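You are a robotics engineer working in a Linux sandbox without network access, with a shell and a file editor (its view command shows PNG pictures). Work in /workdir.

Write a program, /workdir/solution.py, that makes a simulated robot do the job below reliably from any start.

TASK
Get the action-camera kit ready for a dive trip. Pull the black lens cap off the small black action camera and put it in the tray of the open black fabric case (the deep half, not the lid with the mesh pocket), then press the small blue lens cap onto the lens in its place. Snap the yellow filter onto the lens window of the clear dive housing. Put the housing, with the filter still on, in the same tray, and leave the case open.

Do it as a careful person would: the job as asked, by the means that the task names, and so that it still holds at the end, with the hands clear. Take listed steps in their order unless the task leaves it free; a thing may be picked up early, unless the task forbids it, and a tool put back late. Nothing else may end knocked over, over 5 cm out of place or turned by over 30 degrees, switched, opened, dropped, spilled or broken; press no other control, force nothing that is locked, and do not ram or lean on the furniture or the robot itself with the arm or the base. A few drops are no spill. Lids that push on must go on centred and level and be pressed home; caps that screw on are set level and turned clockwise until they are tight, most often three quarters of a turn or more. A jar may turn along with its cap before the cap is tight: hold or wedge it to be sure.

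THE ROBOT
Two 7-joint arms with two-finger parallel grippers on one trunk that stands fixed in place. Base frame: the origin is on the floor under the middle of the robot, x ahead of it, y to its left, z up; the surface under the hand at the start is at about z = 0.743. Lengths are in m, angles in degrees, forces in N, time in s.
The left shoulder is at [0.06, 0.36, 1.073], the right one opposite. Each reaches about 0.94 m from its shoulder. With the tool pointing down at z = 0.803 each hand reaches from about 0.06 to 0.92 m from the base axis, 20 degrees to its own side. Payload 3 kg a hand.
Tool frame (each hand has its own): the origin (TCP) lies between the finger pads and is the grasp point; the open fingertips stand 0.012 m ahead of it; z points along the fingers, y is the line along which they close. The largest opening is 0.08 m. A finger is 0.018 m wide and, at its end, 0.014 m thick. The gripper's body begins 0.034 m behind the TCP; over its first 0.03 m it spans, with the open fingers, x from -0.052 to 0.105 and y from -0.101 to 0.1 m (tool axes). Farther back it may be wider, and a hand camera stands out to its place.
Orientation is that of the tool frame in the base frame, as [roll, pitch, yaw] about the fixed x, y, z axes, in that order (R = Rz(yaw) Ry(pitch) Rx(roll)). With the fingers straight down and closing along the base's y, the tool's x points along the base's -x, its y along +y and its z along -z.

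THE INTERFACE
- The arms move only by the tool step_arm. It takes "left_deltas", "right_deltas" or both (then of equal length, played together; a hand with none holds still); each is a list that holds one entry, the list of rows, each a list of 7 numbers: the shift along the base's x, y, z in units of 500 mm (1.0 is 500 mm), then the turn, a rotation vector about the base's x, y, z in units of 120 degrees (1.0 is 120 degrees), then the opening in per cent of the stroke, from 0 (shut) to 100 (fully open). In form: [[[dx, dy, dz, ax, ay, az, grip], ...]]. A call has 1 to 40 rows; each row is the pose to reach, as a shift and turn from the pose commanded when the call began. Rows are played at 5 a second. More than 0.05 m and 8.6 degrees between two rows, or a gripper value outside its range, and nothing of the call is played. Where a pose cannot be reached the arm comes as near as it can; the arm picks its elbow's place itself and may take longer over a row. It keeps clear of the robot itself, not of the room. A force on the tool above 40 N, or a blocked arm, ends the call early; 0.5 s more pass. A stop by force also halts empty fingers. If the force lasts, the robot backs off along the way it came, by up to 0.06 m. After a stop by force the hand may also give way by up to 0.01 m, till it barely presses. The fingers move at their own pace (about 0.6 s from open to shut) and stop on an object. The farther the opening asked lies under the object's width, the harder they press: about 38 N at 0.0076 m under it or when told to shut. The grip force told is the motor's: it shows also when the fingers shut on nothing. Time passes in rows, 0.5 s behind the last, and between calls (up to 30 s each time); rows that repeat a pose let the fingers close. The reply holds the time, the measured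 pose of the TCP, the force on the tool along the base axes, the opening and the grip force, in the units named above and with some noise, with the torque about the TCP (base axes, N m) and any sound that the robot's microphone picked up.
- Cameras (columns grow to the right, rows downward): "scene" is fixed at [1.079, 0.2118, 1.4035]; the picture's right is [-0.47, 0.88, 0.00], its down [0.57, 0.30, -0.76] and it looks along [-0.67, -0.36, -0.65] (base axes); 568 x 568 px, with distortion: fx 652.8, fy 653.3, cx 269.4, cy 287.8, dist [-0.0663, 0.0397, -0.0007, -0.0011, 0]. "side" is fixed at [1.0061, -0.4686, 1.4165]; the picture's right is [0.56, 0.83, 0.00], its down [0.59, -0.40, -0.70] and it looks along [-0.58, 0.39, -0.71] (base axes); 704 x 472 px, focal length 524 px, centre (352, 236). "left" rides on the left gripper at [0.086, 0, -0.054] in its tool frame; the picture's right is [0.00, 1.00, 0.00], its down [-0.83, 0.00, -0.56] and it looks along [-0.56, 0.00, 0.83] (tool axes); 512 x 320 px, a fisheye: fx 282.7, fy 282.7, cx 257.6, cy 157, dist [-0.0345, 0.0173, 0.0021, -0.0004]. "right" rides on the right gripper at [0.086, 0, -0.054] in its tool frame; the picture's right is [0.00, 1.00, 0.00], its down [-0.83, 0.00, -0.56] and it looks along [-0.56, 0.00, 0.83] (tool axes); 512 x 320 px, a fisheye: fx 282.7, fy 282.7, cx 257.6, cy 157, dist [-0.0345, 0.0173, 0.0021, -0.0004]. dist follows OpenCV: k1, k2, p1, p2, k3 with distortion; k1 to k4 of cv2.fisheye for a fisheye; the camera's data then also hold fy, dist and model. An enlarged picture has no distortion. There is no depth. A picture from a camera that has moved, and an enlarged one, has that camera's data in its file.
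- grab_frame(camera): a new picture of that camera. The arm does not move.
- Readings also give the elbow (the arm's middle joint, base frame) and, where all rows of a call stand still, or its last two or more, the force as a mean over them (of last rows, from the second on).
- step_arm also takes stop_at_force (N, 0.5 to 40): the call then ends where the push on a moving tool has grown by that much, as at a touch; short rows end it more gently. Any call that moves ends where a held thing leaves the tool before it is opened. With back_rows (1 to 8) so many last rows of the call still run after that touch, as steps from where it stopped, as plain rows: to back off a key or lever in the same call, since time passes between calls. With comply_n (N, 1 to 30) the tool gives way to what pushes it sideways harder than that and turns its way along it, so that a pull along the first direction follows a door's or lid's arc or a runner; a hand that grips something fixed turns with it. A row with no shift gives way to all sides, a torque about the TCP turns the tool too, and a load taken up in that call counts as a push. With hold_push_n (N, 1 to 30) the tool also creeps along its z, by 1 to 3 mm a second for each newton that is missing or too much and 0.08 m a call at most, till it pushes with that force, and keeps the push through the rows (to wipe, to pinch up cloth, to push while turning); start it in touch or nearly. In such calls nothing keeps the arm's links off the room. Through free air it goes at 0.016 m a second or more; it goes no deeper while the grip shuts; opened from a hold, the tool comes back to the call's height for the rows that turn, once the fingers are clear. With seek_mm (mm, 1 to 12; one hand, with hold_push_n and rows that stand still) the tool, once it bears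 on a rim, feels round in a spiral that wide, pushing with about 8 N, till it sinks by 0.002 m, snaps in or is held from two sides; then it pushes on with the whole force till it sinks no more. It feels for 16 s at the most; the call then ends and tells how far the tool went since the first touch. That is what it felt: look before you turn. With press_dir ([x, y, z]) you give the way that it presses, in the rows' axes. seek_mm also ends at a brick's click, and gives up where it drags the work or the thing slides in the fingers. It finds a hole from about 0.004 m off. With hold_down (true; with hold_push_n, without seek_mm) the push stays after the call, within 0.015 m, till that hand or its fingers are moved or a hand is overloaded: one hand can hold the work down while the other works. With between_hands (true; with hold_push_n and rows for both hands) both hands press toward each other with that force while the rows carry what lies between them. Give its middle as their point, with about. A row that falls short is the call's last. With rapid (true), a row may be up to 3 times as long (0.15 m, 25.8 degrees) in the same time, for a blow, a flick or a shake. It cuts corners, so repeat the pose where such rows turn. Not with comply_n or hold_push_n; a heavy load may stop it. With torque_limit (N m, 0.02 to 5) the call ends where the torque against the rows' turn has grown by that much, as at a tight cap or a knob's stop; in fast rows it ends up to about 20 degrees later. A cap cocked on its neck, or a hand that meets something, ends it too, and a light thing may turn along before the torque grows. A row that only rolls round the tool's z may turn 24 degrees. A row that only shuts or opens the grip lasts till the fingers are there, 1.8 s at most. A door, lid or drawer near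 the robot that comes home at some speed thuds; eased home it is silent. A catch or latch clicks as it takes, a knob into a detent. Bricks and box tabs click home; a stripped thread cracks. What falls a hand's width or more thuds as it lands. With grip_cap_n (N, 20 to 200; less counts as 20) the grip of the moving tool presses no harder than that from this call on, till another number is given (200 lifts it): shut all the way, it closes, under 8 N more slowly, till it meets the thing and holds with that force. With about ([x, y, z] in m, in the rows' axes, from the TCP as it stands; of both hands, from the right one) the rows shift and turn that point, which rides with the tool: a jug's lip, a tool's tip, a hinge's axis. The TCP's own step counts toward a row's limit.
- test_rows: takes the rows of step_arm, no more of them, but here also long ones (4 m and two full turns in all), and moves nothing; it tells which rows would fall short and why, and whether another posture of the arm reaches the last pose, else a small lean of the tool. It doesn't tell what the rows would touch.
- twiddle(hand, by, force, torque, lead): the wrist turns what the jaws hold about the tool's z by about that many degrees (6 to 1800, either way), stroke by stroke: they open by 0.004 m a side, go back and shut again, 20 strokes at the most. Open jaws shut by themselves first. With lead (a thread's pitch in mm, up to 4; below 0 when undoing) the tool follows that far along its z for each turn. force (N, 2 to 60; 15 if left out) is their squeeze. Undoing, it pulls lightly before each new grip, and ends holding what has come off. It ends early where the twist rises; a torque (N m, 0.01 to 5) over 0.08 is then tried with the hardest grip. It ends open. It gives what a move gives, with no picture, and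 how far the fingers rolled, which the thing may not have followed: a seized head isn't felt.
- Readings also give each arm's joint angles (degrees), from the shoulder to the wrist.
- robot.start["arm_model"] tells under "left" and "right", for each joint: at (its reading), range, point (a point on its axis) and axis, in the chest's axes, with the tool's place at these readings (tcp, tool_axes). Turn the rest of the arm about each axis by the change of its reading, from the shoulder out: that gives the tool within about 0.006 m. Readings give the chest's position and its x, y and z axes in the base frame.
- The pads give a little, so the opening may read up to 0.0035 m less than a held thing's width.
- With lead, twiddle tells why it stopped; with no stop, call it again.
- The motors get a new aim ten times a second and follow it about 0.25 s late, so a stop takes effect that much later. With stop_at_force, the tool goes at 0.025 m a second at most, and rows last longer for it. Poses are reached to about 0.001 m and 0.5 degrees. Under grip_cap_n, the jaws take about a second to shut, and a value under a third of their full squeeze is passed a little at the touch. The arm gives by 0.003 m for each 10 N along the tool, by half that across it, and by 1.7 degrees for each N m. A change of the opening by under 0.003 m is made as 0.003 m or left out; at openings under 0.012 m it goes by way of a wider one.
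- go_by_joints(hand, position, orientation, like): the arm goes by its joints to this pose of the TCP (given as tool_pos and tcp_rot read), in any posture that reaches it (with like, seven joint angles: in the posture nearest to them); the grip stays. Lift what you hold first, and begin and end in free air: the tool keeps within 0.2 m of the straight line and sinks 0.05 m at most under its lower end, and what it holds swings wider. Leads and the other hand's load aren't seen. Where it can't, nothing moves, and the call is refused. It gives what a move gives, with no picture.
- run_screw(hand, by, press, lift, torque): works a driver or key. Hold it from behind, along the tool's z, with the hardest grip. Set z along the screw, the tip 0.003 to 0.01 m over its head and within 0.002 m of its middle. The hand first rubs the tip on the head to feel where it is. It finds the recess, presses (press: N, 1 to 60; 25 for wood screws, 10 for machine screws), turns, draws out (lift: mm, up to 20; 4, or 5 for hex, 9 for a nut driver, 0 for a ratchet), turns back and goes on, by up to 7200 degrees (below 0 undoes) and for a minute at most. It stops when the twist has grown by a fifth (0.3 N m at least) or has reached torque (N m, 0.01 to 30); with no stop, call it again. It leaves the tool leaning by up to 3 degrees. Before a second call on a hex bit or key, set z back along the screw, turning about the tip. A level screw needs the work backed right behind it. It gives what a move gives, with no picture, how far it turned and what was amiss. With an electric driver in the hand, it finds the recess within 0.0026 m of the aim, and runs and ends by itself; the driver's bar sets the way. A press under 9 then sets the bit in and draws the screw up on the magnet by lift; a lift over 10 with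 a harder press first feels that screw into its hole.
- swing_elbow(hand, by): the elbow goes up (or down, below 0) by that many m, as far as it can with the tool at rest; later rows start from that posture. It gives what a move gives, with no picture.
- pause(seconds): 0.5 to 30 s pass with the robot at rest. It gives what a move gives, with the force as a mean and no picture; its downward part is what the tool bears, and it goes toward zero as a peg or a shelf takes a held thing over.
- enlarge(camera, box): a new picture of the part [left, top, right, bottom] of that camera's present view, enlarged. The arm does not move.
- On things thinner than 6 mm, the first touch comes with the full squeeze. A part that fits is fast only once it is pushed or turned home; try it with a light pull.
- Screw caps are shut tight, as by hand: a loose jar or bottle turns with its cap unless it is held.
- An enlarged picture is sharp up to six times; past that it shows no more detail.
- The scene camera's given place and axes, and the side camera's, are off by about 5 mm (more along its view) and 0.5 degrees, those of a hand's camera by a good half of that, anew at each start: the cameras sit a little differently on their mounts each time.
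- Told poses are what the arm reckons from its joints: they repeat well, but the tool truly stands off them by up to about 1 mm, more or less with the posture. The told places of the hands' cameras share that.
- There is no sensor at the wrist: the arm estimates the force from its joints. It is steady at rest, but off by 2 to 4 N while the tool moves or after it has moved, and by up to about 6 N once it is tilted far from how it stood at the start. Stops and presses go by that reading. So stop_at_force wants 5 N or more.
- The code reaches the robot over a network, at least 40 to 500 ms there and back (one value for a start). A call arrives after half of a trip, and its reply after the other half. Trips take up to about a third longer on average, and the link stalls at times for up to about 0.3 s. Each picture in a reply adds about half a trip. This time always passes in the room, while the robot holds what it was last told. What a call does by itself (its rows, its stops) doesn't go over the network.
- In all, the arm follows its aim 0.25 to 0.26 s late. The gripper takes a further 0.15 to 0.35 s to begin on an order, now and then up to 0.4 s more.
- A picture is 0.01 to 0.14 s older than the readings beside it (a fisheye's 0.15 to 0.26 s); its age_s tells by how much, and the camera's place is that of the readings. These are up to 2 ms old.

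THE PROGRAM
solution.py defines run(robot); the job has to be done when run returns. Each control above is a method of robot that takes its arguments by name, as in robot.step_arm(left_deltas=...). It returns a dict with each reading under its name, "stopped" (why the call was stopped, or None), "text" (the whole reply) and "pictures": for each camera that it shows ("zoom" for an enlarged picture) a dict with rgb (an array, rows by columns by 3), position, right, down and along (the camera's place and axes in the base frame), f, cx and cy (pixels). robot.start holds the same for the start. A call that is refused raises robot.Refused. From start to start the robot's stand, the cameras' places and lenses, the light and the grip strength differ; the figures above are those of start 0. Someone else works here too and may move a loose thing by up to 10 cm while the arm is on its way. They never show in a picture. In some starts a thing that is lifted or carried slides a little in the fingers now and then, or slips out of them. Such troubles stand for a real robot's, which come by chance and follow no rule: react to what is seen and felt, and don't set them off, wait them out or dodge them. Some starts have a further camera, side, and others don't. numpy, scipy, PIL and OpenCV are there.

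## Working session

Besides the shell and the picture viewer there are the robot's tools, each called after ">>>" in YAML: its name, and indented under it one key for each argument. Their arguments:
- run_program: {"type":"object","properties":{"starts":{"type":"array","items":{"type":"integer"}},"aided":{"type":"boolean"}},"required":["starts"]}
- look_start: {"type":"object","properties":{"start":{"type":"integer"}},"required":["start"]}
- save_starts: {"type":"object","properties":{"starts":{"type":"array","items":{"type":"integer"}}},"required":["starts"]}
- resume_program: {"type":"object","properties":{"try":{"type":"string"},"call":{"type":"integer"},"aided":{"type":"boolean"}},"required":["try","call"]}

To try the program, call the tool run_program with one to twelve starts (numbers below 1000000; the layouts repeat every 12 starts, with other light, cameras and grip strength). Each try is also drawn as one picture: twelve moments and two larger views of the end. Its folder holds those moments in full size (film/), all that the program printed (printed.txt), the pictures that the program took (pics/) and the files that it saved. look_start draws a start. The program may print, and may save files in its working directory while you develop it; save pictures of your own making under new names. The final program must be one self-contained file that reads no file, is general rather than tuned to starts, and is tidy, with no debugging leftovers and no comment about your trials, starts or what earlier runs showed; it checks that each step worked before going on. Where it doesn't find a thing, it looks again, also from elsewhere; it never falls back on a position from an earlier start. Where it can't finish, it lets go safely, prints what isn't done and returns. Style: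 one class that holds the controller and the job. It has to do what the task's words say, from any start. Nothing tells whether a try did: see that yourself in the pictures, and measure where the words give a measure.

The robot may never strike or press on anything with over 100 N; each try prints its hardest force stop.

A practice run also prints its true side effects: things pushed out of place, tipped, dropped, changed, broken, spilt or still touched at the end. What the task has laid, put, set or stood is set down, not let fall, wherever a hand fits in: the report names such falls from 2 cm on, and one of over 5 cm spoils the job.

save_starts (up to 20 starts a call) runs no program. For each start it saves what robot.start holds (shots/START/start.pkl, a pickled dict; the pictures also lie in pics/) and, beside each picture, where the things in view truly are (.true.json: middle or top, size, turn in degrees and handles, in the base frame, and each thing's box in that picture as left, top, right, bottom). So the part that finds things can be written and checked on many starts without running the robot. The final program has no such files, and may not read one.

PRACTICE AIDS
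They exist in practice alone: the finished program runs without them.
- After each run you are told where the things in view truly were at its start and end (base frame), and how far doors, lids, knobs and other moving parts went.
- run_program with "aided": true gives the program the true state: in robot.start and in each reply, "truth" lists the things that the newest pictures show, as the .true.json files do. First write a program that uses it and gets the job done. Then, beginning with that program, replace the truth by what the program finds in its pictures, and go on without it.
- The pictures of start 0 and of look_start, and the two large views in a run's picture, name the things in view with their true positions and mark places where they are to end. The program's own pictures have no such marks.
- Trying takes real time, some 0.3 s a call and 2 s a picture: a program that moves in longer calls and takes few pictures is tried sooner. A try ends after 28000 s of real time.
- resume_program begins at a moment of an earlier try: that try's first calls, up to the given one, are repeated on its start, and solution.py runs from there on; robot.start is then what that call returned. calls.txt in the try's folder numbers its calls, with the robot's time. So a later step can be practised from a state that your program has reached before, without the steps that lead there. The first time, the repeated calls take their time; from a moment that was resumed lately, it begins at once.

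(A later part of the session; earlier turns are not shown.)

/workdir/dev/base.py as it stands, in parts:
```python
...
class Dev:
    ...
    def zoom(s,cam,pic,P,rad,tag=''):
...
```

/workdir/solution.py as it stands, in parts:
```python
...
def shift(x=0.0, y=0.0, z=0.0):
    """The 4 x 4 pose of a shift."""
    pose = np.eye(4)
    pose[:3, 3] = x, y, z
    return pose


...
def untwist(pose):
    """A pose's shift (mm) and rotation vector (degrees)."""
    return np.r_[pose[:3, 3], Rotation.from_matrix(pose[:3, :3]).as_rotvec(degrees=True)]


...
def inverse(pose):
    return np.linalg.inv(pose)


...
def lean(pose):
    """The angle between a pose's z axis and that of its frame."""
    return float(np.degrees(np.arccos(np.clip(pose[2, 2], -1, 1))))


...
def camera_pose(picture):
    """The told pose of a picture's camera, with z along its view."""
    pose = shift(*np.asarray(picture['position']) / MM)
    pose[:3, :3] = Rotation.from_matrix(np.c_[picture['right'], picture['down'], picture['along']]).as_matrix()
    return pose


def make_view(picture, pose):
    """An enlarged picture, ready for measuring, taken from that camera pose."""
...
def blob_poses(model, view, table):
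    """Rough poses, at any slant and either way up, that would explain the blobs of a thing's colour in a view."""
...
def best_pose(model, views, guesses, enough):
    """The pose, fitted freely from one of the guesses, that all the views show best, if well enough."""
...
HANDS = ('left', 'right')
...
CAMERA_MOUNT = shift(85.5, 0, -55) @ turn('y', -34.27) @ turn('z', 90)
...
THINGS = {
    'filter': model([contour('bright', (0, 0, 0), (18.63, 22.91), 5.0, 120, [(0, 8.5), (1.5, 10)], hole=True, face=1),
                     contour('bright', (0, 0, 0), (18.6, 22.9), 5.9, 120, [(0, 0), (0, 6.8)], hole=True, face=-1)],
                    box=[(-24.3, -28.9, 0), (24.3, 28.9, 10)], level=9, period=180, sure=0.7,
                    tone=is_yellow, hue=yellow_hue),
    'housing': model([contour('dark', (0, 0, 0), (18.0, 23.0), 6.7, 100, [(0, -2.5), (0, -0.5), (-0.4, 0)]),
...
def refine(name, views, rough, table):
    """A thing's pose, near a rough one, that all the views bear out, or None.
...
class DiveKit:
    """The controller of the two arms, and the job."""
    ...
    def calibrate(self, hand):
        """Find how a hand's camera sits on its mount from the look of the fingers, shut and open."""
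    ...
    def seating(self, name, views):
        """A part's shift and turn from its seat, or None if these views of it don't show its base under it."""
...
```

View /workdir/dev/out/c.png

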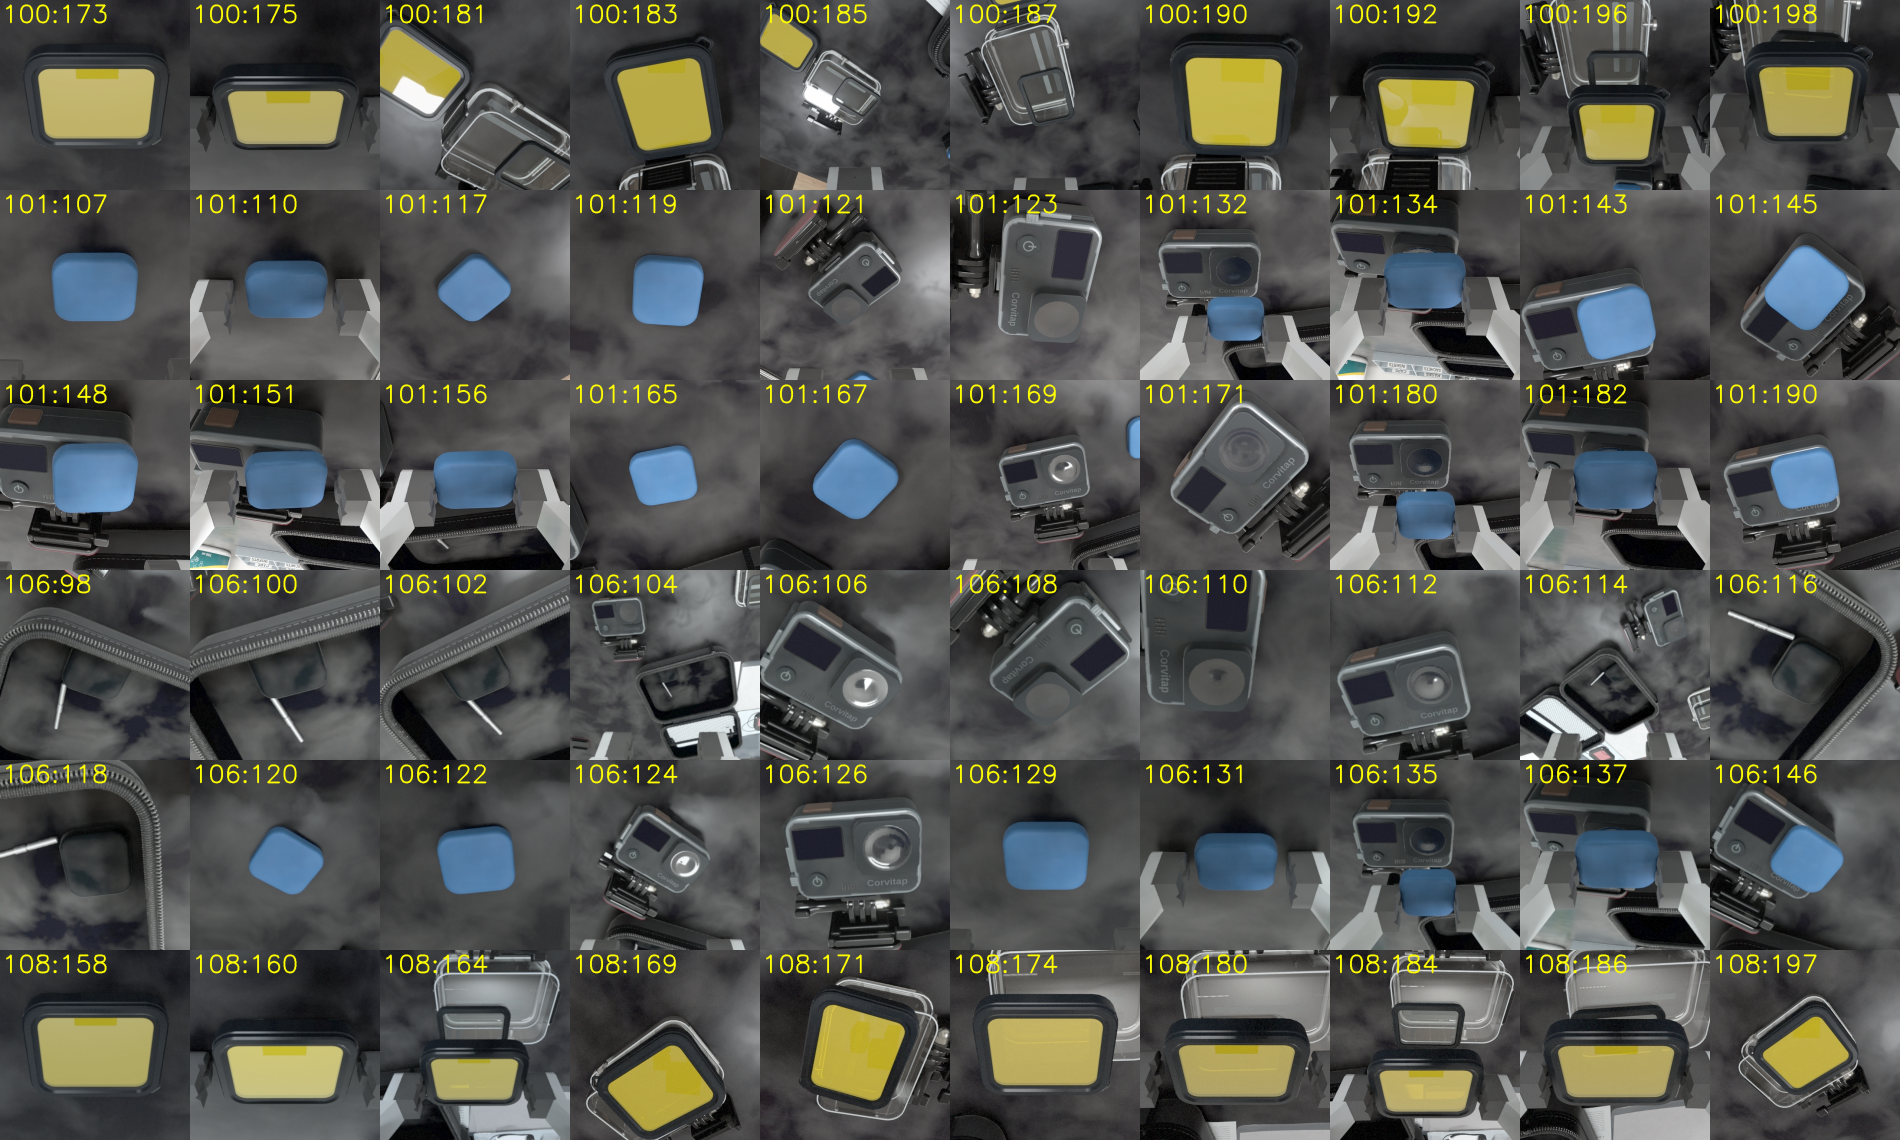

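```bash
cd /workdir && ls runs/033_start101/film; python3 -c "
from PIL import Image; print(Image.open('runs/033_start101/film.png').size)"
```

```text
00_0s.png
01_24s.png
02_67s.png
03_90s.png
04_117s.png
05_143s.png
06_180s.png
07_212s.png
08_269s.png
09_333s.png
10_391s.png
11_469s.png
(1280, 1000)
```

View /workdir/runs/033_start101/film.png

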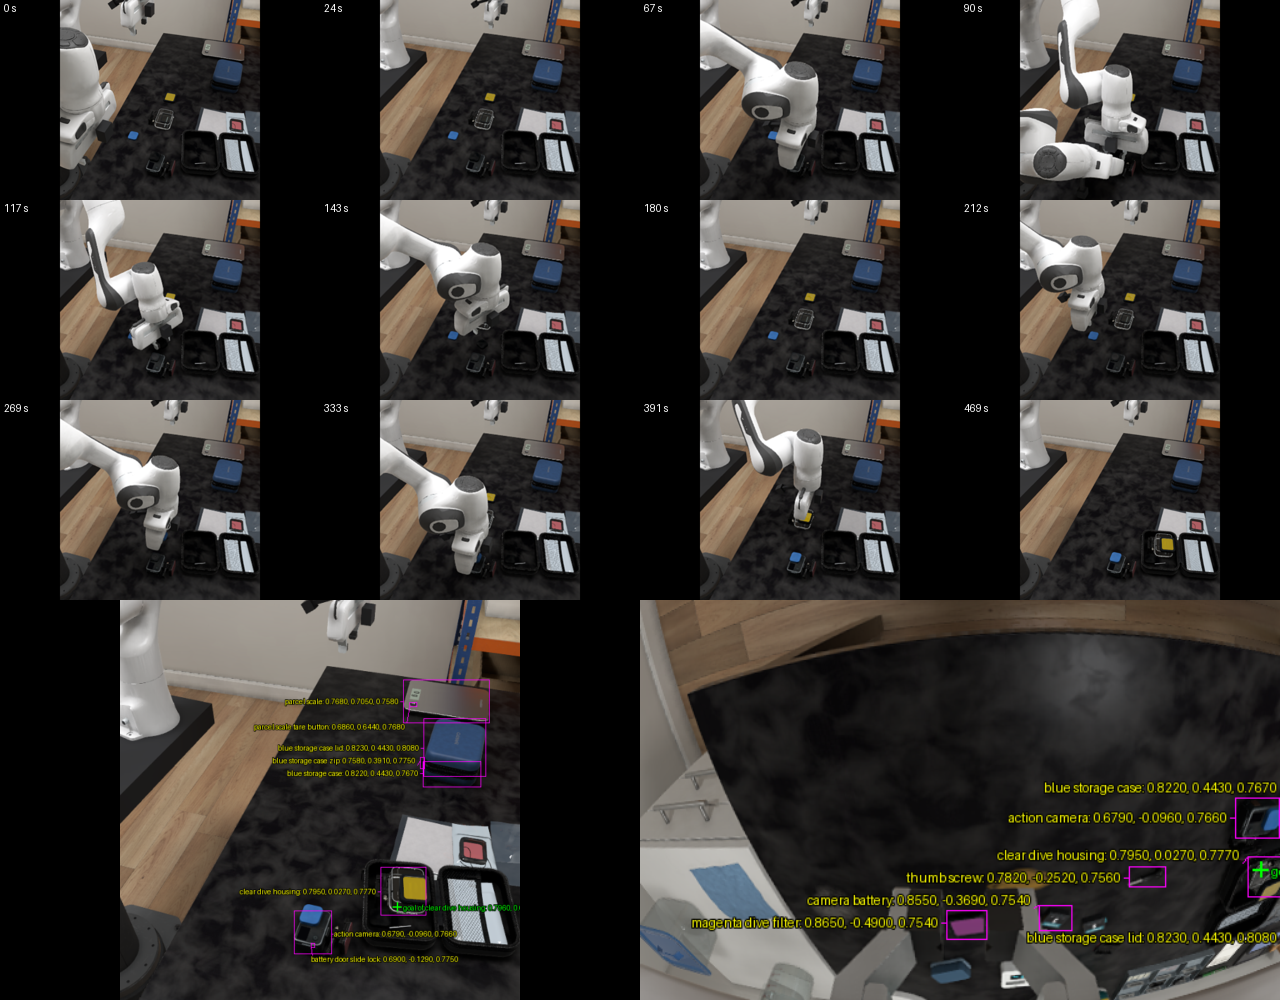

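```bash
cd /workdir && ls runs/033_start100/pics | head -8; cat $(ls runs/033_start100/pics/*.json | head -1); cat > dev/t20.py <<'E'
import sys,glob,json,cv2,numpy as np; sys.path.insert(0,'/workdir')
from solution import *
np.set_printoptions(suppress=True,precision=2)
def load(f):
    p=json.load(open(f[:-4]+'.json')); p['rgb']=cv2.imread(f)[...,::-1].copy(); return p
for d in sorted(glob.glob(f'/workdir/runs/{sys.argv[1]}*')):
    fs=sorted(glob.glob(d+'/pics/*zoom.png'),key=lambda f:int(f.split('/')[-1].split('_')[0]))
    P=[load(f) for f in fs]
    last=max(i for i,p in enumerate(P) if (p['rgb'][...,2].astype(float)>1.5*p['rgb'][...,0].astype(float)+25).mean()>.04)
    out=[]
    for pair in ((last-4,last-3),(last-1,last)):
        views=[make_view(P[i],camera_pose(P[i])) for i in pair]
        v=views[1]
        rough=best_pose(THINGS['blue cap'],[v],[g for g in blob_poses(THINGS['blue cap'],v,745) if lean(g)<30],0.6)
        w=views[0]
        r0=best_pose(THINGS['blue cap'],[w],[g for g in blob_poses(THINGS['blue cap'],w,745) if lean(g)<30],0.6)
        w.pose=shift(*(rough-r0)[:3,3])@w.pose
        pose=refine('blue cap',views,rough,rough[2,3]-27)
        k=DiveKit.__new__(DiveKit); k.at={'blue cap':pose}; k.table=pose[2,3]-27; k.snapped=set()
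        out.append(k.seating('blue cap',views))
    print(d[-3:],'before',out[0],'after',out[1])
E
python3 dev/t20.py 033
```

```text
000_left.json
000_left.png
000_right.json
000_right.png
000_scene.json
000_scene.png
000_side.json
000_side.png
{"position": [0.4524, 0.2106, 1.0777], "right": [0.0005, 1.0, -0.0003], "down": [0.8265, -0.0002, 0.563], "along": [0.563, -0.0006, -0.8265], "f": 282.7, "cx": 257.6, "cy": 157.0, "fy": 282.7, "dist": [-0.0345, 0.0173, 0.0021, -0.0004], "model": "fisheye", "age_s": 0.174}Traceback (most recent call last):
  File "/workdir/dev/t20.py", line 19, in <module>
    k=DiveKit.__new__(DiveKit); k.at={'blue cap':pose}; k.table=pose[2,3]-27; k.snapped=set()
                                                                ~~~~^^^^^
TypeError: 'NoneType' object is not subscriptable
```

```bash
cd /workdir && python3 - <<'E'
import pickle,glob,numpy as np
from solution import *
np.set_printoptions(suppress=True,precision=2)
for f in sorted(glob.glob('shots/*/start.pkl'))[:5]:
    k=DiveKit(SimpleNamespace(start=pickle.load(open(f,'rb'))))
    print(f,[untwist(inverse(CAMERA_MOUNT)@k.told_mount[h]) for h in HANDS])
E
```

```text
shots/0/start.pkl [array([ 0.2 ,  1.28, -0.1 , -0.  , -0.06, -0.02]), array([ 0.85, -1.08,  0.17,  0.  , -0.  , -0.04])]
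shots/1/start.pkl [array([ 0.35,  1.24, -0.06, -0.  , -0.06, -0.02]), array([ 0.35, -1.03, -0.09,  0.03, -0.05, -0.  ])]
shots/10/start.pkl [array([ 0.4 ,  1.28, -0.1 ,  0.13,  0.04, -0.09]), array([ 0.65, -1.  ,  0.05,  0.12, -0.  , -0.02])]
shots/11/start.pkl [array([ 0.2 ,  0.06, -0.08,  0.03,  0.07,  0.04]), array([ 1.  , -1.19,  0.15, -0.01,  0.04,  0.06])]
shots/12/start.pkl [array([ 0.5 ,  0.83,  0.2 , -0.02,  0.09, -0.02]), array([ 0.6 , -1.08, -0.01,  0.05,  0.1 , -0.02])]
```

>>> save_starts:
  starts: [100,101,102,103,104,105,106,107,108,109,110,111]

```text
shots/100: start.pkl, pics/000_scene.true.json, pics/000_right.true.json, pics/000_left.true.json, pics/000_side.true.json
shots/101: start.pkl, pics/000_scene.true.json, pics/000_right.true.json, pics/000_left.true.json, pics/000_side.true.json
shots/102: start.pkl, pics/000_scene.true.json, pics/000_right.true.json, pics/000_left.true.json, pics/000_side.true.json
shots/103: start.pkl, pics/000_scene.true.json, pics/000_right.true.json, pics/000_left.true.json, pics/000_side.true.json
shots/104: start.pkl, pics/000_scene.true.json, pics/000_right.true.json, pics/000_left.true.json, pics/000_side.true.json
shots/105: start.pkl, pics/000_scene.true.json, pics/000_right.true.json, pics/000_left.true.json, pics/000_side.true.json
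shots/106: start.pkl, pics/000_scene.true.json, pics/000_right.true.json, pics/000_left.true.json, pics/000_side.true.json
shots/107: start.pkl, pics/000_scene.true.json, pics/000_right.true.json, pics/000_left.true.json, pics/000_side.true.json
shots/108: start.pkl, pics/000_scene.true.json, pics/000_right.true.json, pics/000_left.true.json, pics/000_side.true.json
shots/109: start.pkl, pics/000_scene.true.json, pics/000_right.true.json, pics/000_left.true.json, pics/000_side.true.json
shots/110: start.pkl, pics/000_scene.true.json, pics/000_right.true.json, pics/000_left.true.json, pics/000_side.true.json
shots/111: start.pkl, pics/000_scene.true.json, pics/000_right.true.json, pics/000_left.true.json, pics/000_side.true.json
```

```bash
cd /workdir && cat > dev/t20.py <<'E'
import sys,glob,json,pickle,cv2,numpy as np; sys.path.insert(0,'/workdir')
from solution import *
np.set_printoptions(suppress=True,precision=2)
def load(f):
    p=json.load(open(f[:-4]+'.json')); p['rgb']=cv2.imread(f)[...,::-1].copy(); return p
for d in sorted(glob.glob(f'/workdir/runs/{sys.argv[1]}*')):
    s=d.split('start')[-1]
    fs=sorted(glob.glob(d+'/pics/*zoom.png'),key=lambda f:int(f.split('/')[-1].split('_')[0]))
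    P=[load(f) for f in fs]
    k=DiveKit(SimpleNamespace(start=pickle.load(open(f'/workdir/shots/{s}/start.pkl','rb'))))
    it=iter(P); k.jaws=lambda *a:None; k.enlarge=lambda *a:next(it)
    ok=[k.calibrate(h) for h in HANDS]
    last=max(i for i,p in enumerate(P) if (p['rgb'][...,2].astype(float)>1.5*p['rgb'][...,0].astype(float)+25).mean()>.04)
    out=[]
    for pair in ((last-4,last-3),(last-1,last)):
        views=[make_view(P[i],camera_pose(P[i])@inverse(k.told_mount['right'])@k.mount['right']) for i in pair]
        w=views[0]
        rough=best_pose(THINGS['blue cap'],[w],[g for g in blob_poses(THINGS['blue cap'],w,745) if lean(g)<10],0.6)
        pose=refine('blue cap',views,rough,rough[2,3]-27)
        if pose is None: out.append(None); continue
        k.at={'blue cap':pose}; k.table=pose[2,3]-27; k.snapped=set()
        out.append(k.seating('blue cap',views))
    print(s,ok,'before',out[0],'after',out[1])
E
python3 dev/t20.py 033
```

```text
100 [True, True] before [-0.85  0.02  2.31  0.29  0.86 -0.12] after [-0.52  0.19  1.16  0.2   0.89 -0.17]
101 [True, True] before [-0.81  0.37  2.44  0.02  0.96  0.09] after [-0.58  0.22  1.23  0.05  0.92 -0.09]
102 [True, True] before [-0.2  -0.08  2.21  0.81  0.85  0.15] after [-0.52  0.1   1.16  0.61  0.96  0.14]
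103 [True, True] before [-0.37 -0.    2.43  0.87  1.49 -0.13] after [-0.57  0.08  1.25  0.57  1.05 -0.13]
104 [True, True] before [-0.32 -0.06  2.31  0.88  1.19  0.06] after [-0.54  0.07  1.13  0.55  0.85  0.06]
105 [True, True] before [-0.49  0.43  2.32  0.58  0.71 -0.49] after [-0.52  0.14  1.11  0.56  0.71 -0.3 ]
106 [True, True] before [-0.92  0.08  2.42  0.35  0.94  0.12] after [-0.56  0.16  1.3   0.28  1.07  0.1 ]
107 [True, True] before [-0.57 -0.07  2.36  0.57  1.06 -0.2 ] after [-0.56  0.13  1.21  0.39  0.92 -0.01]
108 [True, True] before [-0.25 -0.05  2.27  0.64  0.92  0.21] after [-0.56  0.12  1.18  0.52  0.9   0.19]
109 [True, True] before [-0.46  0.03  2.4   0.61  0.86 -0.23] after [-0.59  0.16  1.32  0.41  0.94 -0.21]
110 [True, True] before [-0.45  0.28  2.34  0.68  1.14 -0.12] after [-0.53  0.14  1.15  0.49  0.79 -0.12]
111 [True, True] before [-0.21  0.28  2.27  0.86  0.93 -0.16] after [-0.51  0.13  1.1   0.7   0.89 -0.14]
```

>>> run_program:
  starts: [4812,17293,60338,123459,250012,333341,480006,512347,678908,777777,854326,999983]

```text
start 4812: the program ran to its end; ended at 503 s after 275 calls; force stops 0; side effects: none; picture: runs/035_start4812/film.png
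truly, at the start (base frame, m): action camera middle [0.616, -0.221, 0.758], turned -95.0 degrees; clear dive housing middle [0.59, -0.021, 0.763], turned -92.0 degrees; black storage case tray top [0.746, -0.141, 0.746], turned -82.0 degrees; black lens cap middle [0.608, -0.205, 0.772], turned -95.0 degrees; camera record button middle [0.59, -0.236, 0.753], slid to -0.0 (shut 0.0, open 0.001); yellow dive filter middle [0.593, 0.119, 0.746], turned -92.0 degrees; camera power button middle [0.623, -0.243, 0.769], slid to -0.0 (shut 0.0, open 0.001); camera battery door middle [0.612, -0.255, 0.755], turned to 0.2 degrees (shut 0.0, open 90.0); mount thumb screw middle [0.649, -0.247, 0.757], turned to 0.0 degrees (shut 0.0, open 180.0); tilting camera mount middle [0.648, -0.224, 0.757], turned -95.0 degrees; housing latch middle [0.6, 0.021, 0.754], turned to -0.0 degrees (shut 0.0, open 80.0); housing thumb screw middle [0.561, -0.006, 0.757], turned to 0.0 degrees (shut 0.0, open 180.0); blue lens cap middle [0.505, -0.118, 0.744], turned -92.0 degrees; mount buckle middle [0.663, -0.227, 0.758], turned to 0.0 degrees (shut 0.0, open 50.0); fitted adhesive base middle [0.669, -0.225, 0.759], turned -98.0 degrees; housing buckle middle [0.549, -0.03, 0.757], turned to 0.0 degrees (shut 0.0, open -50.0)
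truly, at the end (base frame, m): action camera middle [0.619, -0.225, 0.758], turned -95.0 degrees; clear dive housing middle [0.746, -0.115, 0.769], turned -81.0 degrees; black storage case tray top [0.746, -0.141, 0.746], turned -82.0 degrees; parcel scale tare button middle [0.71, 0.51, 0.76], slid to -0.0 (shut 0.0, open 0.002); thumb screw middle [0.703, -0.391, 0.748], turned -62.0 degrees; camera battery middle [0.763, -0.516, 0.746], turned -117.0 degrees; camera battery door middle [0.616, -0.259, 0.755], turned to 0.2 degrees (shut 0.0, open 90.0); camera power button middle [0.627, -0.246, 0.768], slid to -0.0 (shut 0.0, open 0.001); magenta dive filter middle [0.758, -0.637, 0.746], turned -84.0 degrees; parcel scale middle [0.798, 0.562, 0.75], turned -92.0 degrees; camera battery middle [0.794, -0.451, 0.746], turned -78.0 degrees; camera record button middle [0.594, -0.24, 0.753], slid to -0.0 (shut 0.0, open 0.001); mount thumb screw middle [0.653, -0.25, 0.757], turned to 0.0 degrees (shut 0.0, open 180.0); blue lens cap middle [0.612, -0.209, 0.772], turned -95.0 degrees; tilting camera mount middle [0.652, -0.227, 0.757], turned -95.0 degrees; mount buckle middle [0.667, -0.23, 0.758], turned to 0.1 degrees (shut 0.0, open 50.0)
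truly, parts that move: camera record button slides from 0 (shut) to 1 (open) mm: -0 at the start, -0 to -0 on the way, -0 at the end; camera power button slides from 0 (shut) to 1 (open) mm: -0 at the start, -0 to -0 on the way, -0 at the end; camera battery door turns from 0 (shut) to 90 (open) degrees: 0.2 at the start, 0.2 to 0.2 on the way, 0.2 at the end; mount thumb screw turns from 0 (shut) to 180 (open) degrees: 0 at the start, 0 to 0 on the way, 0 at the end; housing latch turns from 0 (shut) to 80 (open) degrees: -0 at the start, -0 to -0 on the way, -0 at the end; housing thumb screw turns from 0 (shut) to 180 (open) degrees: 0 at the start, 0 to 0 on the way, 0 at the end; mount buckle turns from 0 (shut) to 50 (open) degrees: 0 at the start, 0 to 0.1 on the way, 0.1 at the end; housing buckle turns from 0 (shut) to -50 (open) degrees: 0 at the start, 0 to 0 on the way, -0 at the end

start 17293: the program ran to its end; ended at 424 s after 249 calls; force stops 0; side effects: none; picture: runs/035_start17293/film.png
truly, at the start (base frame, m): action camera middle [0.62, -0.195, 0.762], turned -95.0 degrees; clear dive housing middle [0.596, 0.005, 0.767], turned -92.0 degrees; black storage case tray top [0.751, -0.116, 0.75], turned -82.0 degrees; black lens cap middle [0.612, -0.179, 0.776], turned -95.0 degrees; camera power button middle [0.627, -0.217, 0.773], slid to -0.0 (shut 0.0, open 0.001); camera record button middle [0.594, -0.21, 0.757], slid to -0.0 (shut 0.0, open 0.001); camera battery door middle [0.616, -0.229, 0.759], turned to 0.2 degrees (shut 0.0, open 90.0); yellow dive filter middle [0.6, 0.145, 0.75], turned -92.0 degrees; mount thumb screw middle [0.653, -0.221, 0.761], turned to 0.0 degrees (shut 0.0, open 180.0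); tilting camera mount middle [0.652, -0.198, 0.761], turned -95.0 degrees; mount buckle middle [0.667, -0.201, 0.762], turned to 0.0 degrees (shut 0.0, open 50.0); fitted adhesive base middle [0.673, -0.2, 0.763], turned -98.0 degrees; housing thumb screw middle [0.566, 0.02, 0.761], turned to 0.0 degrees (shut 0.0, open 180.0); housing latch middle [0.605, 0.047, 0.758], turned to -0.0 degrees (shut 0.0, open 80.0); housing buckle middle [0.555, -0.004, 0.761], turned to 0.0 degrees (shut 0.0, open -50.0); housing record button middle [0.637, 0.02, 0.761], slid to -0.0 (shut 0.0, open 0.003)
truly, at the end (base frame, m): action camera middle [0.623, -0.198, 0.762], turned -94.0 degrees; clear dive housing middle [0.752, -0.091, 0.773], turned -82.0 degrees; black storage case tray top [0.751, -0.116, 0.75], turned -82.0 degrees; parcel scale tare button middle [0.719, 0.535, 0.764], slid to -0.0 (shut 0.0, open 0.002); thumb screw middle [0.707, -0.365, 0.752], turned -62.0 degrees; camera battery middle [0.765, -0.491, 0.75], turned -117.0 degrees; magenta dive filter middle [0.76, -0.612, 0.75], turned -84.0 degrees; camera battery middle [0.797, -0.427, 0.75], turned -78.0 degrees; camera battery door middle [0.62, -0.232, 0.759], turned to 0.2 degrees (shut 0.0, open 90.0); parcel scale middle [0.807, 0.587, 0.754], turned -92.0 degrees; camera power button middle [0.631, -0.22, 0.773], slid to -0.0 (shut 0.0, open 0.001); camera record button middle [0.598, -0.213, 0.757], slid to -0.0 (shut 0.0, open 0.001); mount thumb screw middle [0.657, -0.224, 0.761], turned to 0.0 degrees (shut 0.0, open 180.0); blue storage case zip middle [0.76, 0.276, 0.771], slid to 0.104 (shut 0.104, open 0.0); blue storage case lid middle [0.83, 0.32, 0.804], turned to -0.0 degrees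 (shut 0.0, open 180.0); blue lens cap middle [0.616, -0.182, 0.776], turned -94.0 degrees
truly, parts that move: camera power button slides from 0 (shut) to 1 (open) mm: -0 at the start, -0 to -0 on the way, -0 at the end; camera record button slides from 0 (shut) to 1 (open) mm: -0 at the start, -0 to -0 on the way, -0 at the end; camera battery door turns from 0 (shut) to 90 (open) degrees: 0.2 at the start, 0.2 to 0.2 on the way, 0.2 at the end; mount thumb screw turns from 0 (shut) to 180 (open) degrees: 0 at the start, 0 to 0 on the way, 0 at the end; mount buckle turns from 0 (shut) to 50 (open) degrees: 0 at the start, 0 to 0.1 on the way, 0.1 at the end; housing thumb screw turns from 0 (shut) to 180 (open) degrees: 0 at the start, 0 to 0 on the way, 0 at the end; housing latch turns from 0 (shut) to 80 (open) degrees: -0 at the start, -0 to -0 on the way, -0 at the end; housing buckle turns from 0 (shut) to -50 (open) degrees: 0 at the start, 0 to 0 on the way, 0 at the end

start 60338: the program ran to its end; ended at 469 s after 241 calls; force stops 0; side effects: none; picture: runs/035_start60338/film.png
truly, at the start (base frame, m): action camera middle [0.661, -0.129, 0.76], turned -88.0 degrees; clear dive housing middle [0.612, 0.067, 0.765], turned -85.0 degrees; black storage case tray top [0.781, -0.034, 0.748], turned -75.0 degrees; camera power button middle [0.671, -0.149, 0.77], slid to -0.0 (shut 0.0, open 0.001); yellow dive filter middle [0.598, 0.207, 0.748], turned -85.0 degrees; blue storage case zip middle [0.741, 0.356, 0.769], slid to 0.104 (shut 0.104, open 0.0); camera battery door middle [0.661, -0.163, 0.756], turned to 0.2 degrees (shut 0.0, open 90.0); black lens cap middle [0.651, -0.113, 0.774], turned -88.0 degrees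; mount thumb screw middle [0.696, -0.15, 0.759], turned to 0.0 degrees (shut 0.0, open 180.0); blue storage case lid middle [0.805, 0.409, 0.802], turned to -0.0 degrees (shut 0.0, open 180.0); housing latch middle [0.616, 0.11, 0.756], turned to -0.0 degrees (shut 0.0, open 80.0); tilting camera mount middle [0.693, -0.127, 0.759], turned -88.0 degrees; mount buckle middle [0.708, -0.128, 0.76], turned to 0.0 degrees (shut 0.0, open 50.0); housing record button middle [0.65, 0.087, 0.759], slid to -0.0 (shut 0.0, open 0.003); thumb screw middle [0.768, -0.286, 0.749], turned -55.0 degrees; fitted adhesive base middle [0.714, -0.127, 0.761], turned -91.0 degrees
truly, at the end (base frame, m): action camera middle [0.665, -0.132, 0.76], turned -87.0 degrees; clear dive housing middle [0.778, -0.008, 0.77], turned -75.0 degrees; black storage case tray top [0.781, -0.033, 0.748], turned -75.0 degrees; parcel scale tare button middle [0.668, 0.609, 0.762], slid to -0.0 (shut 0.0, open 0.002); blue storage case lid middle [0.805, 0.409, 0.802], turned to -0.0 degrees (shut 0.0, open 180.0); parcel scale middle [0.749, 0.671, 0.752], turned -85.0 degrees; blue storage case middle [0.804, 0.409, 0.76], turned -89.0 degrees; magenta dive filter middle [0.852, -0.524, 0.748], turned -77.0 degrees; thumb screw middle [0.768, -0.286, 0.749], turned -55.0 degrees; camera battery middle [0.842, -0.404, 0.748], turned -110.0 degrees; camera battery door middle [0.666, -0.167, 0.756], turned to 0.2 degrees (shut 0.0, open 90.0); camera power button middle [0.675, -0.153, 0.77], slid to -0.0 (shut 0.0, open 0.001); camera record button middle [0.641, -0.151, 0.755], slid to -0.0 (shut 0.0, open 0.001); camera battery middle [0.865, -0.336, 0.748], turned -71.0 degrees; mount thumb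 screw middle [0.701, -0.154, 0.759], turned to 0.0 degrees (shut 0.0, open 180.0); blue lens cap middle [0.655, -0.117, 0.774], turned -88.0 degrees
truly, parts that move: camera power button slides from 0 (shut) to 1 (open) mm: -0 at the start, -0 to -0 on the way, -0 at the end; blue storage case zip slides from 104 (shut) to 0 (open) mm: 104 at the start, 104 to 104 on the way, 104 at the end; camera battery door turns from 0 (shut) to 90 (open) degrees: 0.2 at the start, 0.2 to 0.2 on the way, 0.2 at the end; mount thumb screw turns from 0 (shut) to 180 (open) degrees: 0 at the start, 0 to 0 on the way, 0 at the end; blue storage case lid turns from 0 (shut) to 180 (open) degrees: -0 at the start, -0 to -0 on the way, -0 at the end; housing latch turns from 0 (shut) to 80 (open) degrees: -0 at the start, -0 to -0 on the way, -0 at the end; mount buckle turns from 0 (shut) to 50 (open) degrees: 0 at the start, 0 to 0.1 on the way, 0.1 at the end; housing record button slides from 0 (shut) to 3 (open) mm: -0 at the start, -0 to -0 on the way, -0 at the end

start 123459: the program ran to its end; ended at 457 s after 228 calls; force stops 0; side effects: none; picture: runs/035_start123459/film.png
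truly, at the start (base frame, m): action camera middle [0.619, -0.254, 0.764], turned -97.0 degrees; clear dive housing middle [0.602, -0.053, 0.77], turned -94.0 degrees; black storage case tray top [0.753, -0.179, 0.752], turned -84.0 degrees; camera power button middle [0.626, -0.276, 0.775], slid to -0.0 (shut 0.0, open 0.001); black lens cap middle [0.612, -0.238, 0.778], turned -97.0 degrees; camera battery door middle [0.614, -0.288, 0.761], turned to 0.2 degrees (shut 0.0, open 90.0); camera record button middle [0.593, -0.268, 0.76], slid to -0.0 (shut 0.0, open 0.001); mount thumb screw middle [0.651, -0.281, 0.764], turned to 0.0 degrees (shut 0.0, open 180.0); tilting camera mount middle [0.651, -0.258, 0.763], turned -97.0 degrees; mount buckle middle [0.666, -0.261, 0.765], turned to 0.0 degrees (shut 0.0, open 50.0); fitted adhesive base middle [0.672, -0.261, 0.765], turned -100.0 degrees; thumb screw middle [0.7, -0.427, 0.754], turned -64.0 degrees; yellow dive filter middle [0.61, 0.087, 0.752], turned -94.0 degrees; blue lens cap middle [0.513, -0.147, 0.751], turned -94.0 degrees; black storage case zip middle [0.684, -0.134, 0.774], slid to 0.0 (shut 0.104, open 0.0); steel pin middle [0.759, -0.217, 0.754], turned -74.0 degrees
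truly, at the end (base frame, m): action camera middle [0.622, -0.257, 0.764], turned -97.0 degrees; clear dive housing middle [0.753, -0.154, 0.775], turned -84.0 degrees; black storage case tray top [0.753, -0.179, 0.752], turned -84.0 degrees; thumb screw middle [0.7, -0.427, 0.754], turned -64.0 degrees; parcel scale tare button middle [0.743, 0.473, 0.766], slid to -0.0 (shut 0.0, open 0.002); camera battery door middle [0.617, -0.291, 0.761], turned to 0.2 degrees (shut 0.0, open 90.0); camera power button middle [0.629, -0.279, 0.775], slid to -0.0 (shut 0.0, open 0.001); camera battery middle [0.754, -0.554, 0.753], turned -119.0 degrees; camera record button middle [0.596, -0.271, 0.76], slid to -0.0 (shut 0.0, open 0.001); mount thumb screw middle [0.654, -0.284, 0.764], turned to 0.0 degrees (shut 0.0, open 180.0); blue lens cap middle [0.615, -0.24, 0.778], turned -97.0 degrees; camera battery middle [0.788, -0.491, 0.753], turned -80.0 degrees; tilting camera mount middle [0.654, -0.261, 0.763], turned -97.0 degrees; mount buckle middle [0.669, -0.264, 0.765], turned to 0.1 degrees (shut 0.0, open 50.0); fitted adhesive base middle [0.675, -0.263, 0.765], turned -100.0 degrees; magenta dive filter middle [0.745, -0.675, 0.752], turned -86.0 degrees
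truly, parts that move: camera power button slides from 0 (shut) to 1 (open) mm: -0 at the start, -0 to -0 on the way, -0 at the end; camera battery door turns from 0 (shut) to 90 (open) degrees: 0.2 at the start, 0.2 to 0.2 on the way, 0.2 at the end; camera record button slides from 0 (shut) to 1 (open) mm: -0 at the start, -0 to -0 on the way, -0 at the end; mount thumb screw turns from 0 (shut) to 180 (open) degrees: 0 at the start, 0 to 0 on the way, 0 at the end; mount buckle turns from 0 (shut) to 50 (open) degrees: 0 at the start, 0 to 0.1 on the way, 0.1 at the end; black storage case zip slides from 104 (shut) to 0 (open) mm: 0 at the start, 0 to 0 on the way, 0 at the end; blue storage case zip slides from 104 (shut) to 0 (open) mm: 104 at the start, 104 to 104 on the way, 104 at the end; parcel scale tare button slides from 0 (shut) to 2 (open) mm: -0 at the start, -0 to -0 on the way, -0 at the end

start 250012: the program ran to its end; ended at 431 s after 240 calls; force stops 0; side effects: none; picture: runs/035_start250012/film.png
truly, at the start (base frame, m): action camera middle [0.644, -0.106, 0.749], turned -88.0 degrees; clear dive housing middle [0.594, 0.09, 0.754], turned -85.0 degrees; black storage case tray top [0.763, -0.01, 0.737], turned -74.0 degrees; battery door slide lock middle [0.654, -0.139, 0.757], slid to 0.0 (shut 0.0, open 0.005); camera power button middle [0.654, -0.126, 0.759], slid to -0.0 (shut 0.0, open 0.001); yellow dive filter middle [0.579, 0.229, 0.737], turned -85.0 degrees; camera battery door middle [0.645, -0.14, 0.745], turned to 0.2 degrees (shut 0.0, open 90.0); camera record button middle [0.62, -0.124, 0.744], slid to -0.0 (shut 0.0, open 0.001); black lens cap middle [0.634, -0.09, 0.763], turned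 -88.0 degrees; housing latch middle [0.598, 0.132, 0.745], turned to -0.0 degrees (shut 0.0, open 80.0); housing thumb screw middle [0.563, 0.101, 0.748], turned to 0.0 degrees (shut 0.0, open 180.0); mount thumb screw middle [0.68, -0.127, 0.748], turned to 0.0 degrees (shut 0.0, open 180.0); tilting camera mount middle [0.676, -0.104, 0.748], turned -88.0 degrees; housing buckle middle [0.554, 0.075, 0.748], turned to 0.0 degrees (shut 0.0, open -50.0); housing record button middle [0.632, 0.11, 0.748], slid to -0.0 (shut 0.0, open 0.003); mount buckle middle [0.691, -0.105, 0.749], turned to 0.0 degrees (shut 0.0, open 50.0)
truly, at the end (base frame, m): action camera middle [0.646, -0.109, 0.749], turned -86.0 degrees; clear dive housing middle [0.759, 0.016, 0.76], turned -74.0 degrees; black storage case tray top [0.764, -0.01, 0.737], turned -75.0 degrees; parcel scale tare button middle [0.646, 0.632, 0.751], slid to -0.0 (shut 0.0, open 0.002); blue storage case zip middle [0.721, 0.379, 0.758], slid to 0.104 (shut 0.104, open 0.0); blue storage case lid middle [0.785, 0.433, 0.791], turned to -0.0 degrees (shut 0.0, open 180.0); blue storage case middle [0.784, 0.433, 0.75], turned -89.0 degrees; parcel scale middle [0.727, 0.694, 0.741], turned -85.0 degrees; magenta dive filter middle [0.837, -0.5, 0.737], turned -77.0 degrees; camera battery middle [0.826, -0.379, 0.737], turned -110.0 degrees; thumb screw middle [0.752, -0.263, 0.738], turned -55.0 degrees; camera battery middle [0.849, -0.312, 0.737], turned -71.0 degrees; battery door slide lock middle [0.657, -0.142, 0.757], slid to -0.0 (shut 0.0, open 0.005); camera battery door middle [0.648, -0.143, 0.745], turned to 0.2 degrees (shut 0.0, open 90.0); camera power button middle [0.657, -0.129,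 0.759], slid to -0.0 (shut 0.0, open 0.001); camera record button middle [0.623, -0.128, 0.744], slid to -0.0 (shut 0.0, open 0.001)
truly, parts that move: battery door slide lock slides from 0 (shut) to 5 (open) mm: 0 at the start, 0 to 0 on the way, -0 at the end; camera power button slides from 0 (shut) to 1 (open) mm: -0 at the start, -0 to -0 on the way, -0 at the end; camera battery door turns from 0 (shut) to 90 (open) degrees: 0.2 at the start, 0.2 to 0.2 on the way, 0.2 at the end; camera record button slides from 0 (shut) to 1 (open) mm: -0 at the start, -0 to -0 on the way, -0 at the end; housing latch turns from 0 (shut) to 80 (open) degrees: -0 at the start, -0 to -0 on the way, 0 at the end; housing thumb screw turns from 0 (shut) to 180 (open) degrees: 0 at the start, 0 to 0 on the way, 0 at the end; mount thumb screw turns from 0 (shut) to 180 (open) degrees: 0 at the start, 0 to 0 on the way, 0 at the end; housing buckle turns from 0 (shut) to -50 (open) degrees: 0 at the start, 0 to 0 on the way, 0 at the end

start 333341: the program ran to its end; ended at 462 s after 263 calls; force stops 0; side effects: none; picture: runs/035_start333341/film.png
truly, at the start (base frame, m): action camera middle [0.675, -0.094, 0.749], turned -88.0 degrees; clear dive housing middle [0.628, 0.102, 0.755], turned -85.0 degrees; black storage case tray top [0.796, 0.001, 0.737], turned -75.0 degrees; yellow dive filter middle [0.615, 0.242, 0.737], turned -85.0 degrees; housing latch middle [0.632, 0.145, 0.745], turned to -0.0 degrees (shut 0.0, open 80.0); housing thumb screw middle [0.597, 0.114, 0.748], turned to 0.0 degrees (shut 0.0, open 180.0); housing buckle middle [0.588, 0.088, 0.748], turned to 0.0 degrees (shut 0.0, open -50.0); black lens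 cap middle [0.666, -0.078, 0.763], turned -88.0 degrees; housing record button middle [0.666, 0.122, 0.748], slid to -0.0 (shut 0.0, open 0.003); camera power button middle [0.686, -0.114, 0.76], slid to -0.0 (shut 0.0, open 0.001); camera battery door middle [0.676, -0.128, 0.746], turned to 0.2 degrees (shut 0.0, open 90.0); housing back door middle [0.636, 0.103, 0.734], turned to -0.0 degrees (shut 0.0, open 150.0); mount thumb screw middle [0.711, -0.116, 0.749], turned to 0.0 degrees (shut 0.0, open 180.0); tilting camera mount middle [0.708, -0.093, 0.748], turned -88.0 degrees; mount buckle middle [0.723, -0.094, 0.75], turned to 0.0 degrees (shut 0.0, open 50.0); fitted adhesive base middle [0.729, -0.092, 0.75], turned -91.0 degrees
truly, at the end (base frame, m): action camera middle [0.678, -0.096, 0.749], turned -86.0 degrees; clear dive housing middle [0.794, 0.027, 0.76], turned -75.0 degrees; black storage case tray top [0.796, 0.001, 0.737], turned -75.0 degrees; parcel scale tare button middle [0.686, 0.644, 0.751], slid to -0.0 (shut 0.0, open 0.002); blue storage case lid middle [0.823, 0.443, 0.791], turned to -0.0 degrees (shut 0.0, open 180.0); blue storage case middle [0.822, 0.443, 0.75], turned -89.0 degrees; parcel scale middle [0.768, 0.705, 0.741], turned -85.0 degrees; magenta dive filter middle [0.865, -0.49, 0.737], turned -77.0 degrees; camera battery middle [0.855, -0.369, 0.738], turned -110.0 degrees; thumb screw middle [0.782, -0.252, 0.739], turned -55.0 degrees
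truly, parts that move: housing latch turns from 0 (shut) to 80 (open) degrees: -0 at the start, -0 to -0 on the way, 0 at the end; housing thumb screw turns from 0 (shut) to 180 (open) degrees: 0 at the start, 0 to 0 on the way, 0 at the end; housing buckle turns from 0 (shut) to -50 (open) degrees: 0 at the start, 0 to 0 on the way, 0 at the end; housing record button slides from 0 (shut) to 3 (open) mm: -0 at the start, -0 to -0 on the way, -0 at the end; camera power button slides from 0 (shut) to 1 (open) mm: -0 at the start, -0 to -0 on the way, -0 at the end; camera battery door turns from 0 (shut) to 90 (open) degrees: 0.2 at the start, 0.2 to 0.2 on the way, 0.2 at the end; housing back door turns from 0 (shut) to 150 (open) degrees: -0 at the start, -0 to 0.1 on the way, -0 at the end; mount thumb screw turns from 0 (shut) to 180 (open) degrees: 0 at the start, 0 to 0 on the way, 0 at the end

start 480006: the program ran to its end; ended at 643 s after 337 calls; force stops 0; side effects: none; picture: runs/035_start480006/film.png
truly, at the start (base frame, m): action camera middle [0.619, -0.26, 0.75], turned -98.0 degrees; clear dive housing middle [0.603, -0.059, 0.755], turned -95.0 degrees; black storage case tray top [0.753, -0.186, 0.738], turned -84.0 degrees; housing thumb screw middle [0.575, -0.043, 0.749], turned to 0.0 degrees (shut 0.0, open 180.0); housing buckle middle [0.562, -0.066, 0.749], turned to 0.0 degrees (shut 0.0, open -50.0); yellow dive filter middle [0.613, 0.081, 0.738], turned -95.0 degrees; housing latch middle [0.615, -0.018, 0.746], turned to -0.0 degrees (shut 0.0, open 80.0); battery door slide lock middle [0.623, -0.294, 0.758], slid to 0.0 (shut 0.0, open 0.005); camera power button middle [0.625, -0.282, 0.76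], slid to -0.0 (shut 0.0, open 0.001); camera battery door middle [0.614, -0.294, 0.746], turned to 0.2 degrees (shut 0.0, open 90.0); camera record button middle [0.593, -0.274, 0.745], slid to -0.0 (shut 0.0, open 0.001); housing record button middle [0.645, -0.045, 0.749], slid to -0.0 (shut 0.0, open 0.003); black lens cap middle [0.612, -0.243, 0.764], turned -98.0 degrees; housing back door middle [0.611, -0.059, 0.734], turned to -0.0 degrees (shut 0.0, open 150.0); mount thumb screw middle [0.651, -0.287, 0.749], turned to 0.0 degrees (shut 0.0, open 180.0); tilting camera mount middle [0.651, -0.264, 0.749], turned -98.0 degrees
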